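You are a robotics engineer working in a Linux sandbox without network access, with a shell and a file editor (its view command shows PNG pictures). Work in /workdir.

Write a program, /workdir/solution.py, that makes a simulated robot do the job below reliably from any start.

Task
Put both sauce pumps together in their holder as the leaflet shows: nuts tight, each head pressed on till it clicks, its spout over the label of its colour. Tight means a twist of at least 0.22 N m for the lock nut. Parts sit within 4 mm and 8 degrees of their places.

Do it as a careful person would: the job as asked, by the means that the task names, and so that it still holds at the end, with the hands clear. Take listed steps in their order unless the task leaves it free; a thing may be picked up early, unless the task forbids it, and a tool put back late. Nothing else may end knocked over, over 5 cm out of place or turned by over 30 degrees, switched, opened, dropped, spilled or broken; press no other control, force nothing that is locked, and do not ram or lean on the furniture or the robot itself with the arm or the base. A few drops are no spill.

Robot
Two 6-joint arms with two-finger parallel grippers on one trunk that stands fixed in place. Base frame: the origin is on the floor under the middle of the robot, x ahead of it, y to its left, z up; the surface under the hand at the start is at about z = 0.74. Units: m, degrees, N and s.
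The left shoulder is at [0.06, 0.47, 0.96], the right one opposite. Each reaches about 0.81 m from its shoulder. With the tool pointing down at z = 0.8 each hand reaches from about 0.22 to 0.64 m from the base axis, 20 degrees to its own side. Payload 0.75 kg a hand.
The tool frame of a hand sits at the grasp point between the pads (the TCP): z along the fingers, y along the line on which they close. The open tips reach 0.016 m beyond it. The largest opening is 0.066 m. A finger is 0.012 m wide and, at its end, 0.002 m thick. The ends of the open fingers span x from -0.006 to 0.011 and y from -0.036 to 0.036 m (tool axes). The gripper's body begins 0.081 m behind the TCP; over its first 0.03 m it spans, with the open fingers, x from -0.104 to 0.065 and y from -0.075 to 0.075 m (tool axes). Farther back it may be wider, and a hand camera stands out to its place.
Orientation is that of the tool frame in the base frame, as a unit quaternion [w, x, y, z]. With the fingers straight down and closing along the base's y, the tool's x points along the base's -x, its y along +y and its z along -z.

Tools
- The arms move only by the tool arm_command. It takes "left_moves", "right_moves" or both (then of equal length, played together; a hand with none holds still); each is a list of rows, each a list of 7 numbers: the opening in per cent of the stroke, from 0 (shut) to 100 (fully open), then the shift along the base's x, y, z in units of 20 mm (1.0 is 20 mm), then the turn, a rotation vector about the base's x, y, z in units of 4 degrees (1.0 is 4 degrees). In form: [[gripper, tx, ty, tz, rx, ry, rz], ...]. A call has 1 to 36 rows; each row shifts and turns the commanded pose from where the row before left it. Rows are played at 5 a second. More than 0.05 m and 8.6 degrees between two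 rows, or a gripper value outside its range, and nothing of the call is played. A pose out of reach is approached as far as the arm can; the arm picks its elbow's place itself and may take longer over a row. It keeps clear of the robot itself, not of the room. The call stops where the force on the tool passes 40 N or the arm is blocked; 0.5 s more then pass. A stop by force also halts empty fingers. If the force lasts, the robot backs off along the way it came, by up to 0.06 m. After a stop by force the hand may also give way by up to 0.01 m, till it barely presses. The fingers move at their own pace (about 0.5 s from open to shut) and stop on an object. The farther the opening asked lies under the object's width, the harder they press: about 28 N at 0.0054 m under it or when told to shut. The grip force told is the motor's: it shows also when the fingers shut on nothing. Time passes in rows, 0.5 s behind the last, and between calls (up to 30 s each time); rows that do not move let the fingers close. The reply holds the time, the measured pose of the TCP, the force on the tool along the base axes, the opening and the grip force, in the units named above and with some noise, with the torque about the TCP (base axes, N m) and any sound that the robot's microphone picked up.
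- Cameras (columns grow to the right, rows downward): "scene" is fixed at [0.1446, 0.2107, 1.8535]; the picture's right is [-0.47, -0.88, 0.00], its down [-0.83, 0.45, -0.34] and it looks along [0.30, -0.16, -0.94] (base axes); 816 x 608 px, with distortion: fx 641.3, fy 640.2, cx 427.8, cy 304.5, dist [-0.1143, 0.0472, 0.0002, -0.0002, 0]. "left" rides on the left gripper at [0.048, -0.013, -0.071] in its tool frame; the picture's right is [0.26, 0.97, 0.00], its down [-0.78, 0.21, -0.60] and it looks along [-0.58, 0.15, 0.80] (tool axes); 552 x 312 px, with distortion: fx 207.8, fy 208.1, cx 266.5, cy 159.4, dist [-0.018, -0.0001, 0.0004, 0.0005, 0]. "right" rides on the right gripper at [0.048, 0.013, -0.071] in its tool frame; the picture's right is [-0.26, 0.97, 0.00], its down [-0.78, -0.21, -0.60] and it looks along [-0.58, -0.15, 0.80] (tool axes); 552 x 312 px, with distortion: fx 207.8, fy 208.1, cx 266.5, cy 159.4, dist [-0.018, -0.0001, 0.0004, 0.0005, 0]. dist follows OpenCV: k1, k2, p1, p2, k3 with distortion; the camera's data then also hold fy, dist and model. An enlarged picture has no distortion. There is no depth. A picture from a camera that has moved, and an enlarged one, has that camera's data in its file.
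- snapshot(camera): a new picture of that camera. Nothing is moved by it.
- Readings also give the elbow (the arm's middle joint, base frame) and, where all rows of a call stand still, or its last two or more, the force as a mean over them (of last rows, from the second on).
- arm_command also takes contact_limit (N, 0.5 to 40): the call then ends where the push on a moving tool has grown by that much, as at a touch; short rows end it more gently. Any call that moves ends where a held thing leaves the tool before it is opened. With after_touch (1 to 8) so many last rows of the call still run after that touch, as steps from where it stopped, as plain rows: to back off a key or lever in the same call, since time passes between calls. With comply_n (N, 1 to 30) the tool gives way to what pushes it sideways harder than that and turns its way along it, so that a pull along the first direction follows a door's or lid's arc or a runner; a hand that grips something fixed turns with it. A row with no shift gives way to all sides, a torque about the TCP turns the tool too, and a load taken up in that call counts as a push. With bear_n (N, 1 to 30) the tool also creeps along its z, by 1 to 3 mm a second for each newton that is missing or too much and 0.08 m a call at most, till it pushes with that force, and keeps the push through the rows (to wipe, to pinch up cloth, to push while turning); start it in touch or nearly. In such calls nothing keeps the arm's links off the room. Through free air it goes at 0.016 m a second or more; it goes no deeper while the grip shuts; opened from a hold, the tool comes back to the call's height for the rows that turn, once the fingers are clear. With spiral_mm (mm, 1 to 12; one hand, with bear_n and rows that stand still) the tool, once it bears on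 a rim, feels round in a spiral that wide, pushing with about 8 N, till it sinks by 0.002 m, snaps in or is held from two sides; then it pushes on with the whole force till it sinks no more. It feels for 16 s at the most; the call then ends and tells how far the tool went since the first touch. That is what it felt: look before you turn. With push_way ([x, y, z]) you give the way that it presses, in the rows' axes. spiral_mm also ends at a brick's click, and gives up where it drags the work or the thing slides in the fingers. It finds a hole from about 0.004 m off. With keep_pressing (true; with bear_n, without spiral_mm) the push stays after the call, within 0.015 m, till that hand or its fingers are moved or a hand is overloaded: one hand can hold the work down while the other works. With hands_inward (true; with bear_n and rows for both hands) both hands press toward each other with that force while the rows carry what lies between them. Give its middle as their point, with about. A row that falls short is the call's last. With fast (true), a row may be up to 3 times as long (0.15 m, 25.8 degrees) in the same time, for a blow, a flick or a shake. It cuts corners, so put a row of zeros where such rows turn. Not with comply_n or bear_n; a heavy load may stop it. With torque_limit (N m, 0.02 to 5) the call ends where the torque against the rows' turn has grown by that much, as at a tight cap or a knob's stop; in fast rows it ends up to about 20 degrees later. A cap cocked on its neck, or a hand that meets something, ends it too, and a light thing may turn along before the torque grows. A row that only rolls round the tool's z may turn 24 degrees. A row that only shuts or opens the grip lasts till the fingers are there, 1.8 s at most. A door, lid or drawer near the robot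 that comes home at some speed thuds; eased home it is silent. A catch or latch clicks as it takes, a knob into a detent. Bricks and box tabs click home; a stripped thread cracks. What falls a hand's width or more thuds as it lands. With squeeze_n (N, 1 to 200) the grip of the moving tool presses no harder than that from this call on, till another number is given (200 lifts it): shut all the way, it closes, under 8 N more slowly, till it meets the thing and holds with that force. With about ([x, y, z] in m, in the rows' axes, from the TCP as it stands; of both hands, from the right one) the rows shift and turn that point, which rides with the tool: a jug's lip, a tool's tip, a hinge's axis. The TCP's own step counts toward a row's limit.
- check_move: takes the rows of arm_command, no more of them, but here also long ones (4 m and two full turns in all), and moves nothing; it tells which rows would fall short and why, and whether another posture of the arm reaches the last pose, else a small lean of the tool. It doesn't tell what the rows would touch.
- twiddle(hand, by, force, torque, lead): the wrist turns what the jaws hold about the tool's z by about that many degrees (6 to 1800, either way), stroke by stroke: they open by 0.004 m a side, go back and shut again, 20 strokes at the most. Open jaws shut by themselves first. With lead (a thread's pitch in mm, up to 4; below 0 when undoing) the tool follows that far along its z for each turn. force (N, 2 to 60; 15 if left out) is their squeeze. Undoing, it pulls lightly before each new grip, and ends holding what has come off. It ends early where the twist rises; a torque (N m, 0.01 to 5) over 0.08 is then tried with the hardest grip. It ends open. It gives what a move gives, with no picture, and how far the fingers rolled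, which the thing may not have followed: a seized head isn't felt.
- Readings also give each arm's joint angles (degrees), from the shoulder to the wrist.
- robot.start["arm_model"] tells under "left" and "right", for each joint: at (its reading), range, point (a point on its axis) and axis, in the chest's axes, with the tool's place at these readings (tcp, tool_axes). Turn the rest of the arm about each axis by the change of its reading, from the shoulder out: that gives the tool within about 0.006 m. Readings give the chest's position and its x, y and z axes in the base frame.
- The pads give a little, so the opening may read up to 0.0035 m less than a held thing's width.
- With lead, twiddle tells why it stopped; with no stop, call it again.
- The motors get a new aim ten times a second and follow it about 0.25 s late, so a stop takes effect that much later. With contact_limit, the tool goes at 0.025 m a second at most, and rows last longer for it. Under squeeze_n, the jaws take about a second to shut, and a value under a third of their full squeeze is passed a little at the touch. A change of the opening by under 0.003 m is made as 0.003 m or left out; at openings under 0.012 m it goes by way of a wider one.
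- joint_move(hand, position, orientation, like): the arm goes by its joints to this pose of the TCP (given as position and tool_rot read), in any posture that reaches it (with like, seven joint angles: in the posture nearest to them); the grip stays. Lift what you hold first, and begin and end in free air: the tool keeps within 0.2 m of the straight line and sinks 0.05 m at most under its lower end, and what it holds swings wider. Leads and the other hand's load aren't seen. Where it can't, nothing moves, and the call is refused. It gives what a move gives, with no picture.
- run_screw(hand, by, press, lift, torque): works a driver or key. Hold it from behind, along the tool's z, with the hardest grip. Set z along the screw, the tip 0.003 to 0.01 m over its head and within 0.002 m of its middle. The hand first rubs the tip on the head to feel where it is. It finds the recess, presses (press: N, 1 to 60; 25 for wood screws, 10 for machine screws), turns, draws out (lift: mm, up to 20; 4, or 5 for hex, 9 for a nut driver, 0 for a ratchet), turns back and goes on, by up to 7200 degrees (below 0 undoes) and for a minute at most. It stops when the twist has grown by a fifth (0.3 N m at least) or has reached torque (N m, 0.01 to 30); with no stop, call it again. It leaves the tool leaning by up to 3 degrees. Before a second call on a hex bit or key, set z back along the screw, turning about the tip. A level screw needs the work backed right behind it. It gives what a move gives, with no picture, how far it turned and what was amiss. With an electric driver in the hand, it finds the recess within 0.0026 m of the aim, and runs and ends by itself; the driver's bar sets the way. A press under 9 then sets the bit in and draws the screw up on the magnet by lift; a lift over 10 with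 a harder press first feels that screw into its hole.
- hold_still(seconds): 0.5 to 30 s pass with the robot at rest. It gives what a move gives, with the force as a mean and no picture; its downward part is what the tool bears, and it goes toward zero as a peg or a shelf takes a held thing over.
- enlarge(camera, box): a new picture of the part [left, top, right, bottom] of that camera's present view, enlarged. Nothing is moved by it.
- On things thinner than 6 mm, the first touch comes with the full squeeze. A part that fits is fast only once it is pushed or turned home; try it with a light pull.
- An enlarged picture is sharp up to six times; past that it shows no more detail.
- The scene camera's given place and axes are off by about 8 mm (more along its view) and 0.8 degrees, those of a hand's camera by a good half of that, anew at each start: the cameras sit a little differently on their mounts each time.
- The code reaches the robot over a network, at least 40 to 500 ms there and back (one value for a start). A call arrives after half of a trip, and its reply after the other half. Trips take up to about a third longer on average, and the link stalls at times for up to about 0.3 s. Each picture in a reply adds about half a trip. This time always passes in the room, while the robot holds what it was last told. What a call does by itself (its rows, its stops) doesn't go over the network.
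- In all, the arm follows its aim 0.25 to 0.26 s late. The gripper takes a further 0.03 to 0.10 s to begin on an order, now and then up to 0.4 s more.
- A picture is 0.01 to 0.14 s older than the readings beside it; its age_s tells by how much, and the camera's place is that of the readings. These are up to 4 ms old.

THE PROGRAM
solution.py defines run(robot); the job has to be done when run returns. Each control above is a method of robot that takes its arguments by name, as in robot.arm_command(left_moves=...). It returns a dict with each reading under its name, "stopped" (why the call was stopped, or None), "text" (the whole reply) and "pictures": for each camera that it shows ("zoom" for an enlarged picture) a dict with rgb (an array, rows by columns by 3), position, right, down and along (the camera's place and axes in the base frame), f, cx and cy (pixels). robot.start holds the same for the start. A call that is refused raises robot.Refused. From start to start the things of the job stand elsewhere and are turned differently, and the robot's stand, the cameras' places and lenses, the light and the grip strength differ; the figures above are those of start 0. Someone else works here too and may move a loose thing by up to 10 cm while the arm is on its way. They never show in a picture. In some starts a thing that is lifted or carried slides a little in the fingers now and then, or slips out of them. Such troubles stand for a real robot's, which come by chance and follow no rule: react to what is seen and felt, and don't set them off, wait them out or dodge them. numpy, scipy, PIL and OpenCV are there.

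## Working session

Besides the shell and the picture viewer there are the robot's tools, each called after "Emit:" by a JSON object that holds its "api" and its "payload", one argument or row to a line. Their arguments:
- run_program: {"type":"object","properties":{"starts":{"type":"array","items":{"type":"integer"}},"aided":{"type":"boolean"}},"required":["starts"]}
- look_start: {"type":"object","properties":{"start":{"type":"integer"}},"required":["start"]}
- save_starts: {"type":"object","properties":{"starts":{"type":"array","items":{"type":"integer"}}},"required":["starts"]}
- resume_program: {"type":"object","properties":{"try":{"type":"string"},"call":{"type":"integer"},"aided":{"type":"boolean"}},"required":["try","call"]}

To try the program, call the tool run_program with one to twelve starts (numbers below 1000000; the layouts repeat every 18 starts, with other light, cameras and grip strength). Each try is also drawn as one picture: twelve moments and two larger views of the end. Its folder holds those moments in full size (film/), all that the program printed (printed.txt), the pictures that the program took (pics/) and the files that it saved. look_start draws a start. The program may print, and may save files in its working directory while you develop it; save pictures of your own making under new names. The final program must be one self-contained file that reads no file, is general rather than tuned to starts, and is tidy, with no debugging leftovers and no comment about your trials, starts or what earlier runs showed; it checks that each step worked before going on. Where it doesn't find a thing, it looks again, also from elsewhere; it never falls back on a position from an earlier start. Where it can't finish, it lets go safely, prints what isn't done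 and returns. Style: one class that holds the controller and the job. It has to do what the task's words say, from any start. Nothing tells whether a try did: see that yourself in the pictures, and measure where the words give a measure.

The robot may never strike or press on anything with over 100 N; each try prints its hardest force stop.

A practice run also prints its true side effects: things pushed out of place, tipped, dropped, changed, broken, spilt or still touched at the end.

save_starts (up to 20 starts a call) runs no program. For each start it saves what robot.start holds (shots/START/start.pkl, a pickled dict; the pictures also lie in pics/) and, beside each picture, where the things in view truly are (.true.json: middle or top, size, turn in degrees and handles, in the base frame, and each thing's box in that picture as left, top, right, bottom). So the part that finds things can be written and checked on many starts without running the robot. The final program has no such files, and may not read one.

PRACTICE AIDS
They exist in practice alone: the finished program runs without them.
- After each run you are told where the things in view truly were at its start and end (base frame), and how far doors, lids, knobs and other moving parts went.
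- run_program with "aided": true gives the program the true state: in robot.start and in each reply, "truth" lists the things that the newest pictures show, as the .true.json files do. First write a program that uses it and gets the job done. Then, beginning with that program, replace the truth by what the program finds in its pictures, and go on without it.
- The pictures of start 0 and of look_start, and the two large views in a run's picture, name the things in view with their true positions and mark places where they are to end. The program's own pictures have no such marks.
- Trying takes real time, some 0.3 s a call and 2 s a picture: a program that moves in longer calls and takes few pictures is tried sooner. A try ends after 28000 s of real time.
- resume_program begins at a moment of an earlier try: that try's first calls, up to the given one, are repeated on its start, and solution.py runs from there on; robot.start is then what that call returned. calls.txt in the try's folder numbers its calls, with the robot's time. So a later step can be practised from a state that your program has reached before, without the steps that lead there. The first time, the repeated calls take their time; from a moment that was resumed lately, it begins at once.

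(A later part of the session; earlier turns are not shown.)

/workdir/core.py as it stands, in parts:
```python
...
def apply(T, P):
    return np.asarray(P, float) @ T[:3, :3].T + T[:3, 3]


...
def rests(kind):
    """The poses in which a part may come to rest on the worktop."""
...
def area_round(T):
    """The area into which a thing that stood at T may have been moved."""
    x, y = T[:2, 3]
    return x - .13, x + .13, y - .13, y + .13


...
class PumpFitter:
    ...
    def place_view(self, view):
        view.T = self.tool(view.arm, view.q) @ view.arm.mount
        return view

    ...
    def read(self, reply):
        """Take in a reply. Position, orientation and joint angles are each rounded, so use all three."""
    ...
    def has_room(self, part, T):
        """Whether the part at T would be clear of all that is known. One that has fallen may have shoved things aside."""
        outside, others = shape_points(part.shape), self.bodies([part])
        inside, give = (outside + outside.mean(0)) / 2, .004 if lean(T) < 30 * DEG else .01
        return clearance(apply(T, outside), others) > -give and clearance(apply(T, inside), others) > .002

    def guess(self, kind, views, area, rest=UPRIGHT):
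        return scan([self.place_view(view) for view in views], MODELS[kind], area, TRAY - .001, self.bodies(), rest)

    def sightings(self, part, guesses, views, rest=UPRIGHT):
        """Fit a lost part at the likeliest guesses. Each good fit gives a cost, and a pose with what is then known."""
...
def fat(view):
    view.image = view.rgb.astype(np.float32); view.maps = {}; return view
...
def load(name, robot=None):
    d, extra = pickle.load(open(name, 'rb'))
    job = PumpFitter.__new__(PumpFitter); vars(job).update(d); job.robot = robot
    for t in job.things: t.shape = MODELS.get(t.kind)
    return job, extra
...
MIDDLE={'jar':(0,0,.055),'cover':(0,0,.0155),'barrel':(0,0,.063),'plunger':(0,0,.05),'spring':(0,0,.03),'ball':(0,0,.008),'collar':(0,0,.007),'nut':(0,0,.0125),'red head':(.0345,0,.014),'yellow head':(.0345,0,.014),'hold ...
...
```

View /workdir/v/a.png

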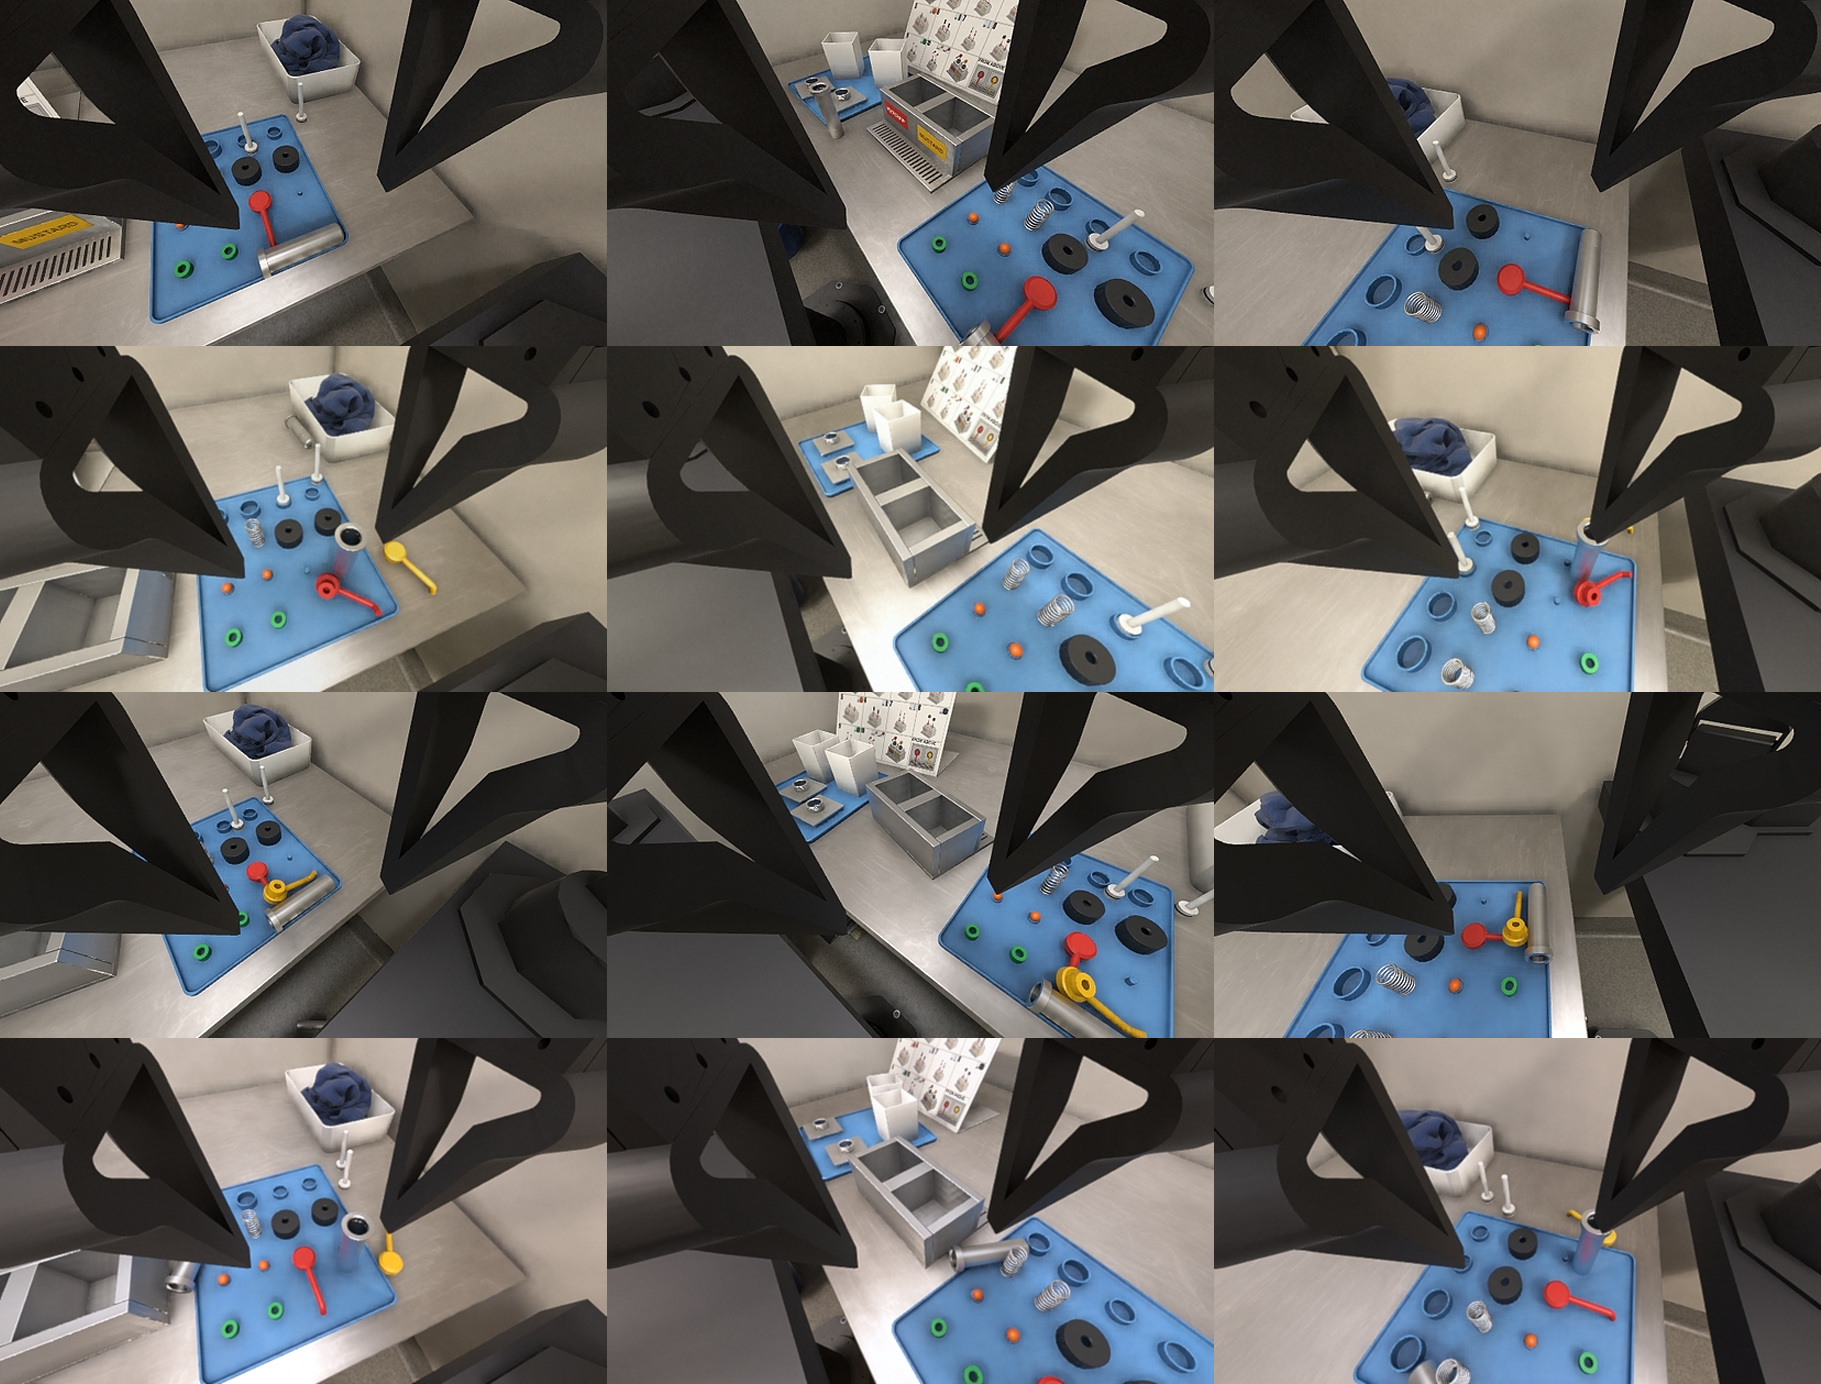

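```bash
cd /workdir && cat > t27.py <<'EOF'
import sys, os, glob
os.chdir('/workdir'); exec(open('core.py').read())
log = lambda *a: print('      ', *a)
for c in sys.argv[1:]:
    c, kind = c.split(':'); kind = kind.replace('_', ' ')
    job, e = load('runs/046_start%s.pkl' % c)
    views = [job.place_view(fat(v)) for v in e['views']]
    part = [p for p in job.parts[kind] if p.lost][-1]
    area = area_round(part.T); print('==', c, kind, np.array(area))
    for rest in rests(kind)[2:]:
        g = job.guess(kind, views, area, rest)
        print('   guesses', [(float(round(m, 2)), apply(T, MIDDLE[kind])[:2].round(3).tolist(), int(job.has_room(part, T))) for m, T in g[:4]])
        job.sightings(part, g, views, rest)
EOF
(python3 t27.py 612/survey438:red_head 608/survey126:barrel > /tmp/a.txt & python3 t27.py 613/survey296:yellow_head > /tmp/b.txt; wait); cat /tmp/a.txt /tmp/b.txt | cut -c1-200; grep -A60 "SPILL red head" runs/046_start612/log.txt | grep "examine\|colour 0...$" | head -30
```

```text
== 612/survey438 red head [ 0.2   0.46 -0.43 -0.17]
   guesses [(0.49, [0.312, -0.373], 1), (0.27, [0.3, -0.385], 1), (0.27, [0.319, -0.36], 1), (0.22, [0.307, -0.366], 1)]
       red head [0.87 0.82 0.66] colour 0.87 score 0.78 [ 332.94 -345.29  776.42] False 171
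       red head [0.82 0.81 0.71] colour 0.92 score 0.78 [ 330.53 -347.6   776.42] False 169
       red head [0.86 0.82 0.65] colour 0.86 score 0.78 [ 333.59 -343.16  776.9 ] False 171
       red head [0.84 0.8  0.74] colour 0.89 score 0.79 [ 330.47 -344.78  776.85] False 168
       red head [0.77 0.76 0.58] colour 0.83 score 0.70 [ 339.55 -346.52  776.17] False 171
   guesses [(0.46, [0.314, -0.376], 1), (0.35, [0.304, -0.388], 0), (0.31, [0.315, -0.383], 0), (0.27, [0.326, -0.364], 1)]
       red head [0.73 0.73 0.62] colour 0.91 score 0.69 [ 346.84 -356.83  760.38] False 83
       red head [0.72 0.73 0.61] colour 0.90 score 0.69 [ 348.32 -354.43  760.58] False 82
       red head [0.58 0.49 0.59] colour 0.67 score 0.56 [ 276.29 -368.93  763.3 ] False 90
       red head [0.38 0.42 0.65] colour 0.31 score 0.30 [ 300.04 -358.82  763.36] False 93
       red head [0.59 0.75 0.6 ] colour 0.81 score 0.65 [ 347.46 -351.53  759.05] False 83
   guesses [(0.49, [0.307, -0.371], 1), (0.31, [0.342, -0.358], 1), (0.29, [0.295, -0.381], 1), (0.27, [0.317, -0.359], 1)]
       red head [0.78 0.69 0.6 ] colour 0.85 score 0.69 [ 320.4  -333.94  766.12] False 96
       red head [0.64 0.46 0.44] colour 0.63 score 0.51 [ 327.89 -392.59  765.79] False 88
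       red head [0.75 0.7  0.65] colour 0.88 score 0.70 [ 317.85 -335.3   766.97] False 97
       red head [0.67 0.74 0.6 ] colour 0.87 score 0.67 [ 321.18 -332.27  766.08] False 94
       red head [0.6  0.43 0.48] colour 0.63 score 0.50 [ 319.75 -401.27  764.9 ] False 91
== 608/survey126 barrel [ 0.4   0.66 -0.3  -0.04]
   guesses [(0.7, [0.443, -0.072], 0), (0.67, [0.427, -0.072], 0), (0.66, [0.443, -0.088], 0), (0.66, [0.473, -0.09], 0)]
== 613/survey296 yellow head [ 0.26  0.52 -0.4  -0.14]
   guesses [(0.51, [0.362, -0.314], 0), (0.3, [0.359, -0.329], 1), (0.27, [0.364, -0.298], 0), (0.23, [0.369, -0.31], 0)]
       yellow head [0.91 0.85 0.7  0.62] colour 0.82 score 0.77 [ 363.48 -288.87  766.65] False 169
       yellow head [0.8  0.88 0.   0.78] colour 0.56 score 0.62 [ 366.29 -291.11  765.93] False 170
   guesses [(0.43, [0.366, -0.31], 0), (0.35, [0.364, -0.324], 1), (0.3, [0.344, -0.298], 1), (0.29, [0.369, -0.321], 1)]
       yellow head [0.74 0.57 0.61] colour 0.20 score 0.26 [ 371.5  -290.56  762.99] False 93
       yellow head [0.7  0.55 0.53] colour 0.11 score 0.13 [ 321.27 -329.33  762.45] False 88
       yellow head [0.45 0.4  0.67 0.69] colour 0.82 score 0.55 [ 394.83 -289.1   757.55] False 90
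       yellow head [0.66 0.68 0.58] colour 0.31 score 0.40 [ 377.85 -310.73  759.91] False 98
   guesses [(0.42, [0.358, -0.31], 0), (0.35, [0.355, -0.324], 1), (0.29, [0.357, -0.298], 0), (0.27, [0.354, -0.34], 1)]
       yellow head [0.72 0.64 0.49 0.54] colour 0.49 score 0.58 [ 330.15 -294.32  765.27] False 89
       yellow head [0.77 0.59 0.56] colour 0.31 score 0.40 [ 340.63 -308.29  761.07] False 84
       yellow head [0.58 0.66 0.66] colour 0.27 score 0.35 [ 364.94 -353.11  763.59] False 89
       yellow head [0.56 0.66 0.56] colour 0.31 score 0.36 [ 369.57 -330.44  765.29] False 100
       yellow head [0.52 0.61 0.43 0.57 0.68] colour 0.42 score 0.51 [ 377.05 -247.41  766.16] False 85
  examine [0.51 0.53] [ 334.16 -345.47  744.97] 0 
      colour 0.87
  examine [0.53 0.5 ] [ 334.16 -345.47  747.97] 0 
      colour 0.84
  examine [0.55 0.51] [ 333.48 -346.21  773.44] 177 
      colour 0.81
  examine [0.5  0.44] [ 348.07 -358.42  764.27] 90 
      colour 0.94
  examine [0.47 0.51] [ 320.25 -332.54  764.27] 90 
      colour 0.76
  examine [0.37 0.45] [ 334.16 -345.47  744.97] 0 
      colour 0.54
  examine [0.41 0.48] [ 334.16 -345.47  747.97] 0 
      colour 0.53
  examine [0.4  0.55] [ 334.83 -344.76  773.44] 177 
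      colour 0.50
  examine [0.38 0.43] [ 320.25 -332.54  764.27] 90 
      colour 0.52
  examine [0.38 0.48] [ 348.07 -358.42  764.27] 90 
      colour 0.53
  examine [0.52 0.44] [ 331.58 -343.92  743.32] 5 
      colour 0.84
  examine [0.53 0.47] [ 331.64 -344.16  746.31] 5 
      colour 0.85
  examine [0.57 0.51] [ 331.47 -346.93  771.66] 173 
      colour 0.61
  examine [0.52 0.47] [ 346.11 -358.07  761.27] 86 
      colour 0.86
  examine [0.45 0.52] [ 317.8  -332.85  763.84] 94 
      colour 0.58
```

```bash
cd /workdir; ls; ls runs | tail; cat mk.sh; cat ap.sh; wc -l src/*; df -h . | tail -1
```

```text
ap.sh
core.py
dims.py
ed.py
ends.py
fa.py
fb.pkl
fb.py
fc.py
fd.py
fe.pkl
fe.py
ff.py
fg.py
fh.py
fi.py
fin.py
job.py
kin.py
lib0.py
lint.py
m.sh
meas.py
mk.sh
mock.py
mock2.py
mont.py
old
pics
runs
s0.pkl
s21.pkl
shapes.py
shots
solution.py
src
start0
t1.py
t10.py
t11.py
t12.py
t13.py
t14.py
t15.py
t16.py
t17.py
t2.py
t21.py
t22.py
t23.py
t24.py
t25.py
t26.py
t27.py
t3.py
t4.py
t5.py
t6.py
t7.py
t8.py
t9.py
v
vis.py
046_start603
046_start605
046_start606
046_start608
046_start610
046_start611
046_start612
046_start613
046_start614
046_start615
#!/bin/bash
cd /workdir
if [ "$1" = final ]; then python3 fin.py
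else cat src/a_geom.py src/b_shapes.py src/c_vision.py src/d_ctl.py src/e_job.py src/e2_job.py src/dev.py > core.py; cat core.py src/${1:-x}.py > solution.py; fi
python3 -c "import ast;ast.parse(open('solution.py').read())"
#!/bin/bash
cd /workdir; python3 -c "
import sys; sys.path.insert(0,'/workdir'); exec(open('/tmp/e1.py').read())" && ./mk.sh $1
   189 src/a_geom.py
   266 src/b_shapes.py
    38 src/bn.py
   244 src/c_vision.py
   514 src/d_ctl.py
   114 src/dev.py
    25 src/dr.py
   787 src/e2_job.py
   191 src/e_job.py
     4 src/f_run.py
    28 src/fr.py
    27 src/hv.py
    60 src/nb.py
    14 src/pb.py
    12 src/probe.py
     5 src/sv.py
     7 src/x.py
  2525 total
/dev/vda        252G  4.9G   77G   6% /
```

```bash
cd /workdir; ./mk.sh final && python3 lint.py; wc solution.py; cat fin.py; grep -n "# log" src/*.py | grep -v dev.py; diff <(cat old/src_043/{a_geom,b_shapes,c_vision,d_ctl,e_job,e2_job}.py) <(cat src/{a_geom,b_shapes,c_vision,d_ctl,e_job,e2_job}.py)
```

```text
unused globals []
class PumpFitter unused methods []
unread attrs []
long [(745, 132)] lines 2153
  2153  14007 110194 solution.py
import re
text=''.join(open('/workdir/src/%s.py'%n).read() for n in 'a_geom b_shapes c_vision d_ctl e_job e2_job f_run'.split())
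lines=[l for l in text.split('\n') if not re.match(r'\s*(log|save|mark|log_look|log_reply)\(',l) and not l.endswith('# log')]
text=re.sub(r'\n{4,}','\n\n\n','\n'.join(lines)).rstrip('\n')+'\n'
open('/workdir/solution.py','w').write(text)
src/d_ctl.py:285:        self.last_fit = result  # log
src/d_ctl.py:309:            before = self.where(thing)  # log
src/e2_job.py:135:        if best(options):  # log
src/e2_job.py:136:            arm, G, point, shift = best(options)  # log
src/e2_job.py:161:            expected = self.pushed(point, made * way)[0]  # log
src/e_job.py:162:        for view in views:  # log
238c238
< def model(pieces, period=0., big=False, sunk=0., rough=.00015, plain=1., wiry=False):
---
> def model(pieces, period=0., big=False, sunk=0., rough=.00015, plain=1., wiry=False, flank=()):
247a248
>                   flank=flank,
332c333,334
<                     + spots('pale', .0175, .126) + spots('black', .004, .126), sunk=.016),
---
>                     + spots('pale', .0175, .126) + spots('black', .004, .126), sunk=.016,
>                     flank=[('pale', np.concatenate([spots('', .008, z, 3)[0][1] for z in np.linspace(.008, .118, 8)]))]),
667,668c669,670
<     """The model's spots that count at T. Those that mark a hole in its top show only while it stands."""
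<     return shape.spots if lean(T) < 45 * DEG else [spot for spot in shape.spots if spot[0] == shape.spots[0][0]]
---
>     """The model's spots that count at T. A part that is open at its top shows its flank when it lies."""
>     return shape.spots if lean(T) < 45 * DEG else shape.flank or shape.spots
671c673
< def tinted(views, patches, T, shifts=np.zeros((1, 3))):
---
> def tinted(views, patches, T, shifts=np.zeros((1, 3)), unseen=0.):
679c681
<     return good / (count + 1) if patches else good + 1
---
>     return (good + unseen) / (count + 1) if patches else good + 1
1260c1262
<         """Whether the part at T would be clear of all that is known."""
---
>         """Whether the part at T would be clear of all that is known. One that has fallen may have shoved things aside."""
1262,1263c1264,1265
<         inside = (outside + outside.mean(0)) / 2
<         return clearance(apply(T, outside), others) > -.004 and clearance(apply(T, inside), others) > .002
---
>         inside, give = (outside + outside.mean(0)) / 2, .004 if lean(T) < 30 * DEG else .01
>         return clearance(apply(T, outside), others) > -give and clearance(apply(T, inside), others) > .002
1632c1634
<         colour = tinted([self.view], colours(part.shape, part.T), part.T)[0]
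---
>         colour = tinted([self.view], colours(part.shape, part.T), part.T, unseen=.5)[0]
1634c1636
<         if support < (CONFIRMED if lean(part.T) < 30 * DEG else SEEN) or colour < least_colour:
---
>         if support < (CONFIRMED if lean(part.T) < 8 * DEG else SEEN) or colour < least_colour:
```

```bash
cd /workdir; ls -la --time-style=full-iso runs | tail -40; ls -la --time-style=full-iso old
```

```text
drwxr-xr-x   2 agent agent 4096 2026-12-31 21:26:18.520378354 +0000 040_start408
drwxr-xr-x   2 agent agent 4096 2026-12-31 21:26:18.520378354 +0000 040_start409
drwxr-xr-x   2 agent agent 4096 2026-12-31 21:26:18.520378354 +0000 040_start410
drwxr-xr-x   2 agent agent 4096 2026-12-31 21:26:18.520378354 +0000 040_start411
drwxr-xr-x   2 agent agent 4096 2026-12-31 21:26:18.520378354 +0000 041_start404
drwxr-xr-x   2 agent agent 4096 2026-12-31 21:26:18.520378354 +0000 042_start404
drwxr-xr-x   2 agent agent 4096 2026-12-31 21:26:18.520378354 +0000 043_start209
drwxr-xr-x   2 agent agent 4096 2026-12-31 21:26:18.520378354 +0000 043_start404
drwxr-xr-x   2 agent agent 4096 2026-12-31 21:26:18.520378354 +0000 043_start406
drwxr-xr-x   2 agent agent 4096 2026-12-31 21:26:18.520378354 +0000 043_start407
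drwxr-xr-x   2 agent agent 4096 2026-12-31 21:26:18.520378354 +0000 043_start409
drwxr-xr-x   2 agent agent 4096 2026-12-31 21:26:18.520378354 +0000 043_start411
drwxr-xr-x   2 agent agent 4096 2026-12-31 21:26:18.520378354 +0000 043_start5001
drwxr-xr-x   2 agent agent 4096 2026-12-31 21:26:18.520378354 +0000 043_start5002
drwxr-xr-x   2 agent agent 4096 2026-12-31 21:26:18.520378354 +0000 043_start5003
drwxr-xr-x   2 agent agent 4096 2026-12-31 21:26:18.520378354 +0000 043_start5008
drwxr-xr-x   2 agent agent 4096 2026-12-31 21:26:18.520378354 +0000 043_start7216
drwxr-xr-x   2 agent agent 4096 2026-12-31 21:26:18.520378354 +0000 043_start9005
drwxr-xr-x   3 agent agent 4096 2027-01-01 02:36:56.357164467 +0000 044_start209
drwxr-xr-x   3 agent agent 4096 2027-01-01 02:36:56.373164468 +0000 044_start404
drwxr-xr-x   3 agent agent 4096 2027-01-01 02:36:56.265164463 +0000 045_start600
drwxr-xr-x   3 agent agent 4096 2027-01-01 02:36:56.269164463 +0000 045_start601
drwxr-xr-x   3 agent agent 4096 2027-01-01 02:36:56.277164464 +0000 045_start602
drwxr-xr-x   3 agent agent 4096 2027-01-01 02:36:56.285164464 +0000 045_start603
drwxr-xr-x   3 agent agent 4096 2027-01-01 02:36:56.293164464 +0000 045_start604
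drwxr-xr-x   3 agent agent 4096 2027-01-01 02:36:56.297164465 +0000 045_start605
drwxr-xr-x   3 agent agent 4096 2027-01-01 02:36:56.317164465 +0000 045_start606
drwxr-xr-x   3 agent agent 4096 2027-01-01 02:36:56.325164466 +0000 045_start607
drwxr-xr-x   3 agent agent 4096 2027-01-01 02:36:56.333164466 +0000 045_start608
drwxr-xr-x   3 agent agent 4096 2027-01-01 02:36:56.337164466 +0000 045_start609
drwxr-xr-x   5 agent agent 4096 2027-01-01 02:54:04.929207851 +0000 046_start603
drwxr-xr-x   5 agent agent 4096 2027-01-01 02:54:44.901209536 +0000 046_start605
drwxr-xr-x   5 agent agent 4096 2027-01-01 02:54:14.809208267 +0000 046_start606
drwxr-xr-x   5 agent agent 4096 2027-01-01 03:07:22.073241473 +0000 046_start608
drwxr-xr-x   5 agent agent 4096 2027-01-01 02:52:46.625204548 +0000 046_start610
drwxr-xr-x   5 agent agent 4096 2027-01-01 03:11:01.001250707 +0000 046_start611
drwxr-xr-x   5 agent agent 4096 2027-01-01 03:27:39.033292802 +0000 046_start612
drwxr-xr-x   5 agent agent 4096 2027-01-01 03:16:09.593263723 +0000 046_start613
drwxr-xr-x   5 agent agent 4096 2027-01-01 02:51:02.777200168 +0000 046_start614
drwxr-xr-x   5 agent agent 4096 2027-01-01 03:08:12.709243608 +0000 046_start615
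total 192
drwxr-xr-x 11 agent agent  4096 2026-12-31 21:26:18.532378355 +0000 .
drwxr-xr-x  9 agent agent  4096 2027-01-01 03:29:49.886401923 +0000 ..
-rw-r--r--  1 agent agent  2035 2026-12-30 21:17:37.765818820 +0000 cal1.py
-rw-r--r--  1 agent agent  1852 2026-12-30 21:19:42.073824763 +0000 cal2.py
-rw-r--r--  1 agent agent  1232 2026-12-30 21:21:22.489829563 +0000 cal3.py
-rw-r--r--  1 agent agent  2280 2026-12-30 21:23:24.409572045 +0000 fing.py
-rw-r--r--  1 agent agent  2177 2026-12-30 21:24:13.588194327 +0000 fing2.py
-rw-r--r--  1 agent agent  1048 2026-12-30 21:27:49.413982842 +0000 fr1.py
-rw-r--r--  1 agent agent  1405 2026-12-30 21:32:25.265861248 +0000 fr2.py
-rw-r--r--  1 agent agent  1127 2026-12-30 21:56:13.414821137 +0000 kin.py
-rw-r--r--  1 agent agent  2719 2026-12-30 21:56:13.414932777 +0000 lib0.py
-rw-r--r--  1 agent agent  2789 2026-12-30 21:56:13.414904827 +0000 shapes.py
-rw-r--r--  1 agent agent 95300 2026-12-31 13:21:20.041010770 +0000 solution_036.py
drwxr-xr-x  2 agent agent  4096 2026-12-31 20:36:02.400251139 +0000 src_0130
drwxr-xr-x  2 agent agent  4096 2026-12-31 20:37:37.536255152 +0000 src_029
drwxr-xr-x  2 agent agent  4096 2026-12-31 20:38:10.168256528 +0000 src_029b
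drwxr-xr-x  2 agent agent  4096 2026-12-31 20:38:43.392257930 +0000 src_030
drwxr-xr-x  2 agent agent  4096 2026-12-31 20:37:03.804253729 +0000 src_0310
drwxr-xr-x  2 agent agent  4096 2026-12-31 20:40:47.288263155 +0000 src_032
drwxr-xr-x  2 agent agent  4096 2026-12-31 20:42:24.796267268 +0000 src_035
drwxr-xr-x  2 agent agent  4096 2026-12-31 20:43:37.736270345 +0000 src_036
drwxr-xr-x  2 agent agent  4096 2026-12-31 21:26:18.539082543 +0000 src_043
-rw-r--r--  1 agent agent 11224 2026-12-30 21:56:13.414869577 +0000 vis.py
```

```bash
cd /workdir; for d in runs/044_start209 runs/044_start404 runs/043_start406 runs/036_start7201; do echo $d; ls -la --time-style=full-iso $d | head -12; tail -3 $d/calls.txt 2>/dev/null| cut -c1-200; tail -3 $d/printed.txt | cut -c1-200; done; sed -n 745p solution.py
```

```text
runs/044_start209
total 30364
drwxr-xr-x   3 agent agent    4096 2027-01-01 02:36:56.357164467 +0000 .
drwxr-xr-x 170 agent agent    4096 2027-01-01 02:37:54.769166931 +0000 ..
-rw-r--r--   1 agent agent 1378405 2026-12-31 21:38:43.441475118 +0000 ball_red.pkl
-rw-r--r--   1 agent agent 1378578 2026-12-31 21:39:31.836206703 +0000 ball_yellow.pkl
-rw-r--r--   1 agent agent 1378072 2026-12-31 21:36:34.405581614 +0000 barrel_red.pkl
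-rw-r--r--   1 agent agent 1378252 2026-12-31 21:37:45.226061109 +0000 barrel_yellow.pkl
-rw-r--r--   1 agent agent 1905056 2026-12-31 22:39:28.955056871 +0000 calls.pkl
-rw-r--r--   1 agent agent   21627 1970-01-01 00:00:00.000000000 +0000 calls.txt
-rw-r--r--   1 agent agent 1379917 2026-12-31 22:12:07.353480186 +0000 collar_red.pkl
-rw-r--r--   1 agent agent 1380111 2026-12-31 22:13:39.583653865 +0000 collar_yellow.pkl
-rw-r--r--   1 agent agent 1377423 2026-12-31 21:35:11.785883660 +0000 cover_red.pkl
923 2156.0 s arm_command
924 2158.2 s arm_command
925 2162.9 s arm_command
The nut of the red pump is tight; it bore a twist of 0.48 N m.
The nut of the yellow pump is tight; it bore a twist of 0.49 N m.
Both pumps are put together.
runs/044_start404
total 29804
drwxr-xr-x   3 agent agent    4096 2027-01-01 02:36:56.373164468 +0000 .
drwxr-xr-x 170 agent agent    4096 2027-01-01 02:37:54.769166931 +0000 ..
-rw-r--r--   1 agent agent 1378634 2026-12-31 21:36:55.685013095 +0000 ball_red.pkl
-rw-r--r--   1 agent agent 1378449 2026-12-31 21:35:58.900369759 +0000 ball_yellow.pkl
-rw-r--r--   1 agent agent 1378294 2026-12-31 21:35:17.264303479 +0000 barrel_red.pkl
-rw-r--r--   1 agent agent 1378129 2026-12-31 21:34:11.180039912 +0000 barrel_yellow.pkl
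-rw-r--r--   1 agent agent 1472858 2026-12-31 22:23:35.041169569 +0000 calls.pkl
-rw-r--r--   1 agent agent   17097 1970-01-01 00:00:00.000000000 +0000 calls.txt
-rw-r--r--   1 agent agent 1380175 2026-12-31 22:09:11.352379701 +0000 collar_red.pkl
-rw-r--r--   1 agent agent 1379984 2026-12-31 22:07:40.703859264 +0000 collar_yellow.pkl
-rw-r--r--   1 agent agent 1377291 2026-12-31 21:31:31.028959143 +0000 cover_red.pkl
737 1801.4 s arm_command
738 1805.4 s arm_command
739 1806.7 s arm_command
The nut of the yellow pump is tight; it bore a twist of 0.47 N m.
The nut of the red pump is tight; it bore a twist of 0.58 N m.
Both pumps are put together.
runs/043_start406
total 8
drwxr-xr-x   2 agent agent 4096 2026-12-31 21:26:18.520378354 +0000 .
drwxr-xr-x 170 agent agent 4096 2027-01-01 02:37:54.769166931 +0000 ..
runs/036_start7201
total 1452
drwxr-xr-x   2 agent agent    4096 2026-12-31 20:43:37.760270346 +0000 .
drwxr-xr-x 170 agent agent    4096 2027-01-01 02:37:54.769166931 +0000 ..
-rw-r--r--   1 agent agent   18249 1970-01-01 00:00:00.000000000 +0000 calls.txt
-rw-r--r--   1 agent agent 1354588 1970-01-01 00:00:00.000000000 +0000 film.png
-rw-r--r--   1 agent agent     158 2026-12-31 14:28:37.080694674 +0000 printed.txt
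-rw-r--r--   1 agent agent   95300 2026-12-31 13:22:00.507345690 +0000 solution.py
785 1777.0 s arm_command
786 1779.1 s arm_command
787 1781.3 s arm_command
The nut of the yellow pump is tight; it bore a twist of 0.55 N m.
The nut of the red pump is tight; it bore a twist of 0.59 N m.
Both pumps are put together.
    **{kind: [spare_grip(kind, (x, 0, .018), .01, .0145, heading(0.)) for x in (.05, .04)] for kind in ('red head', 'yellow head')},tail: cannot open 'runs/043_start406/printed.txt' for reading: No such file or directory
```

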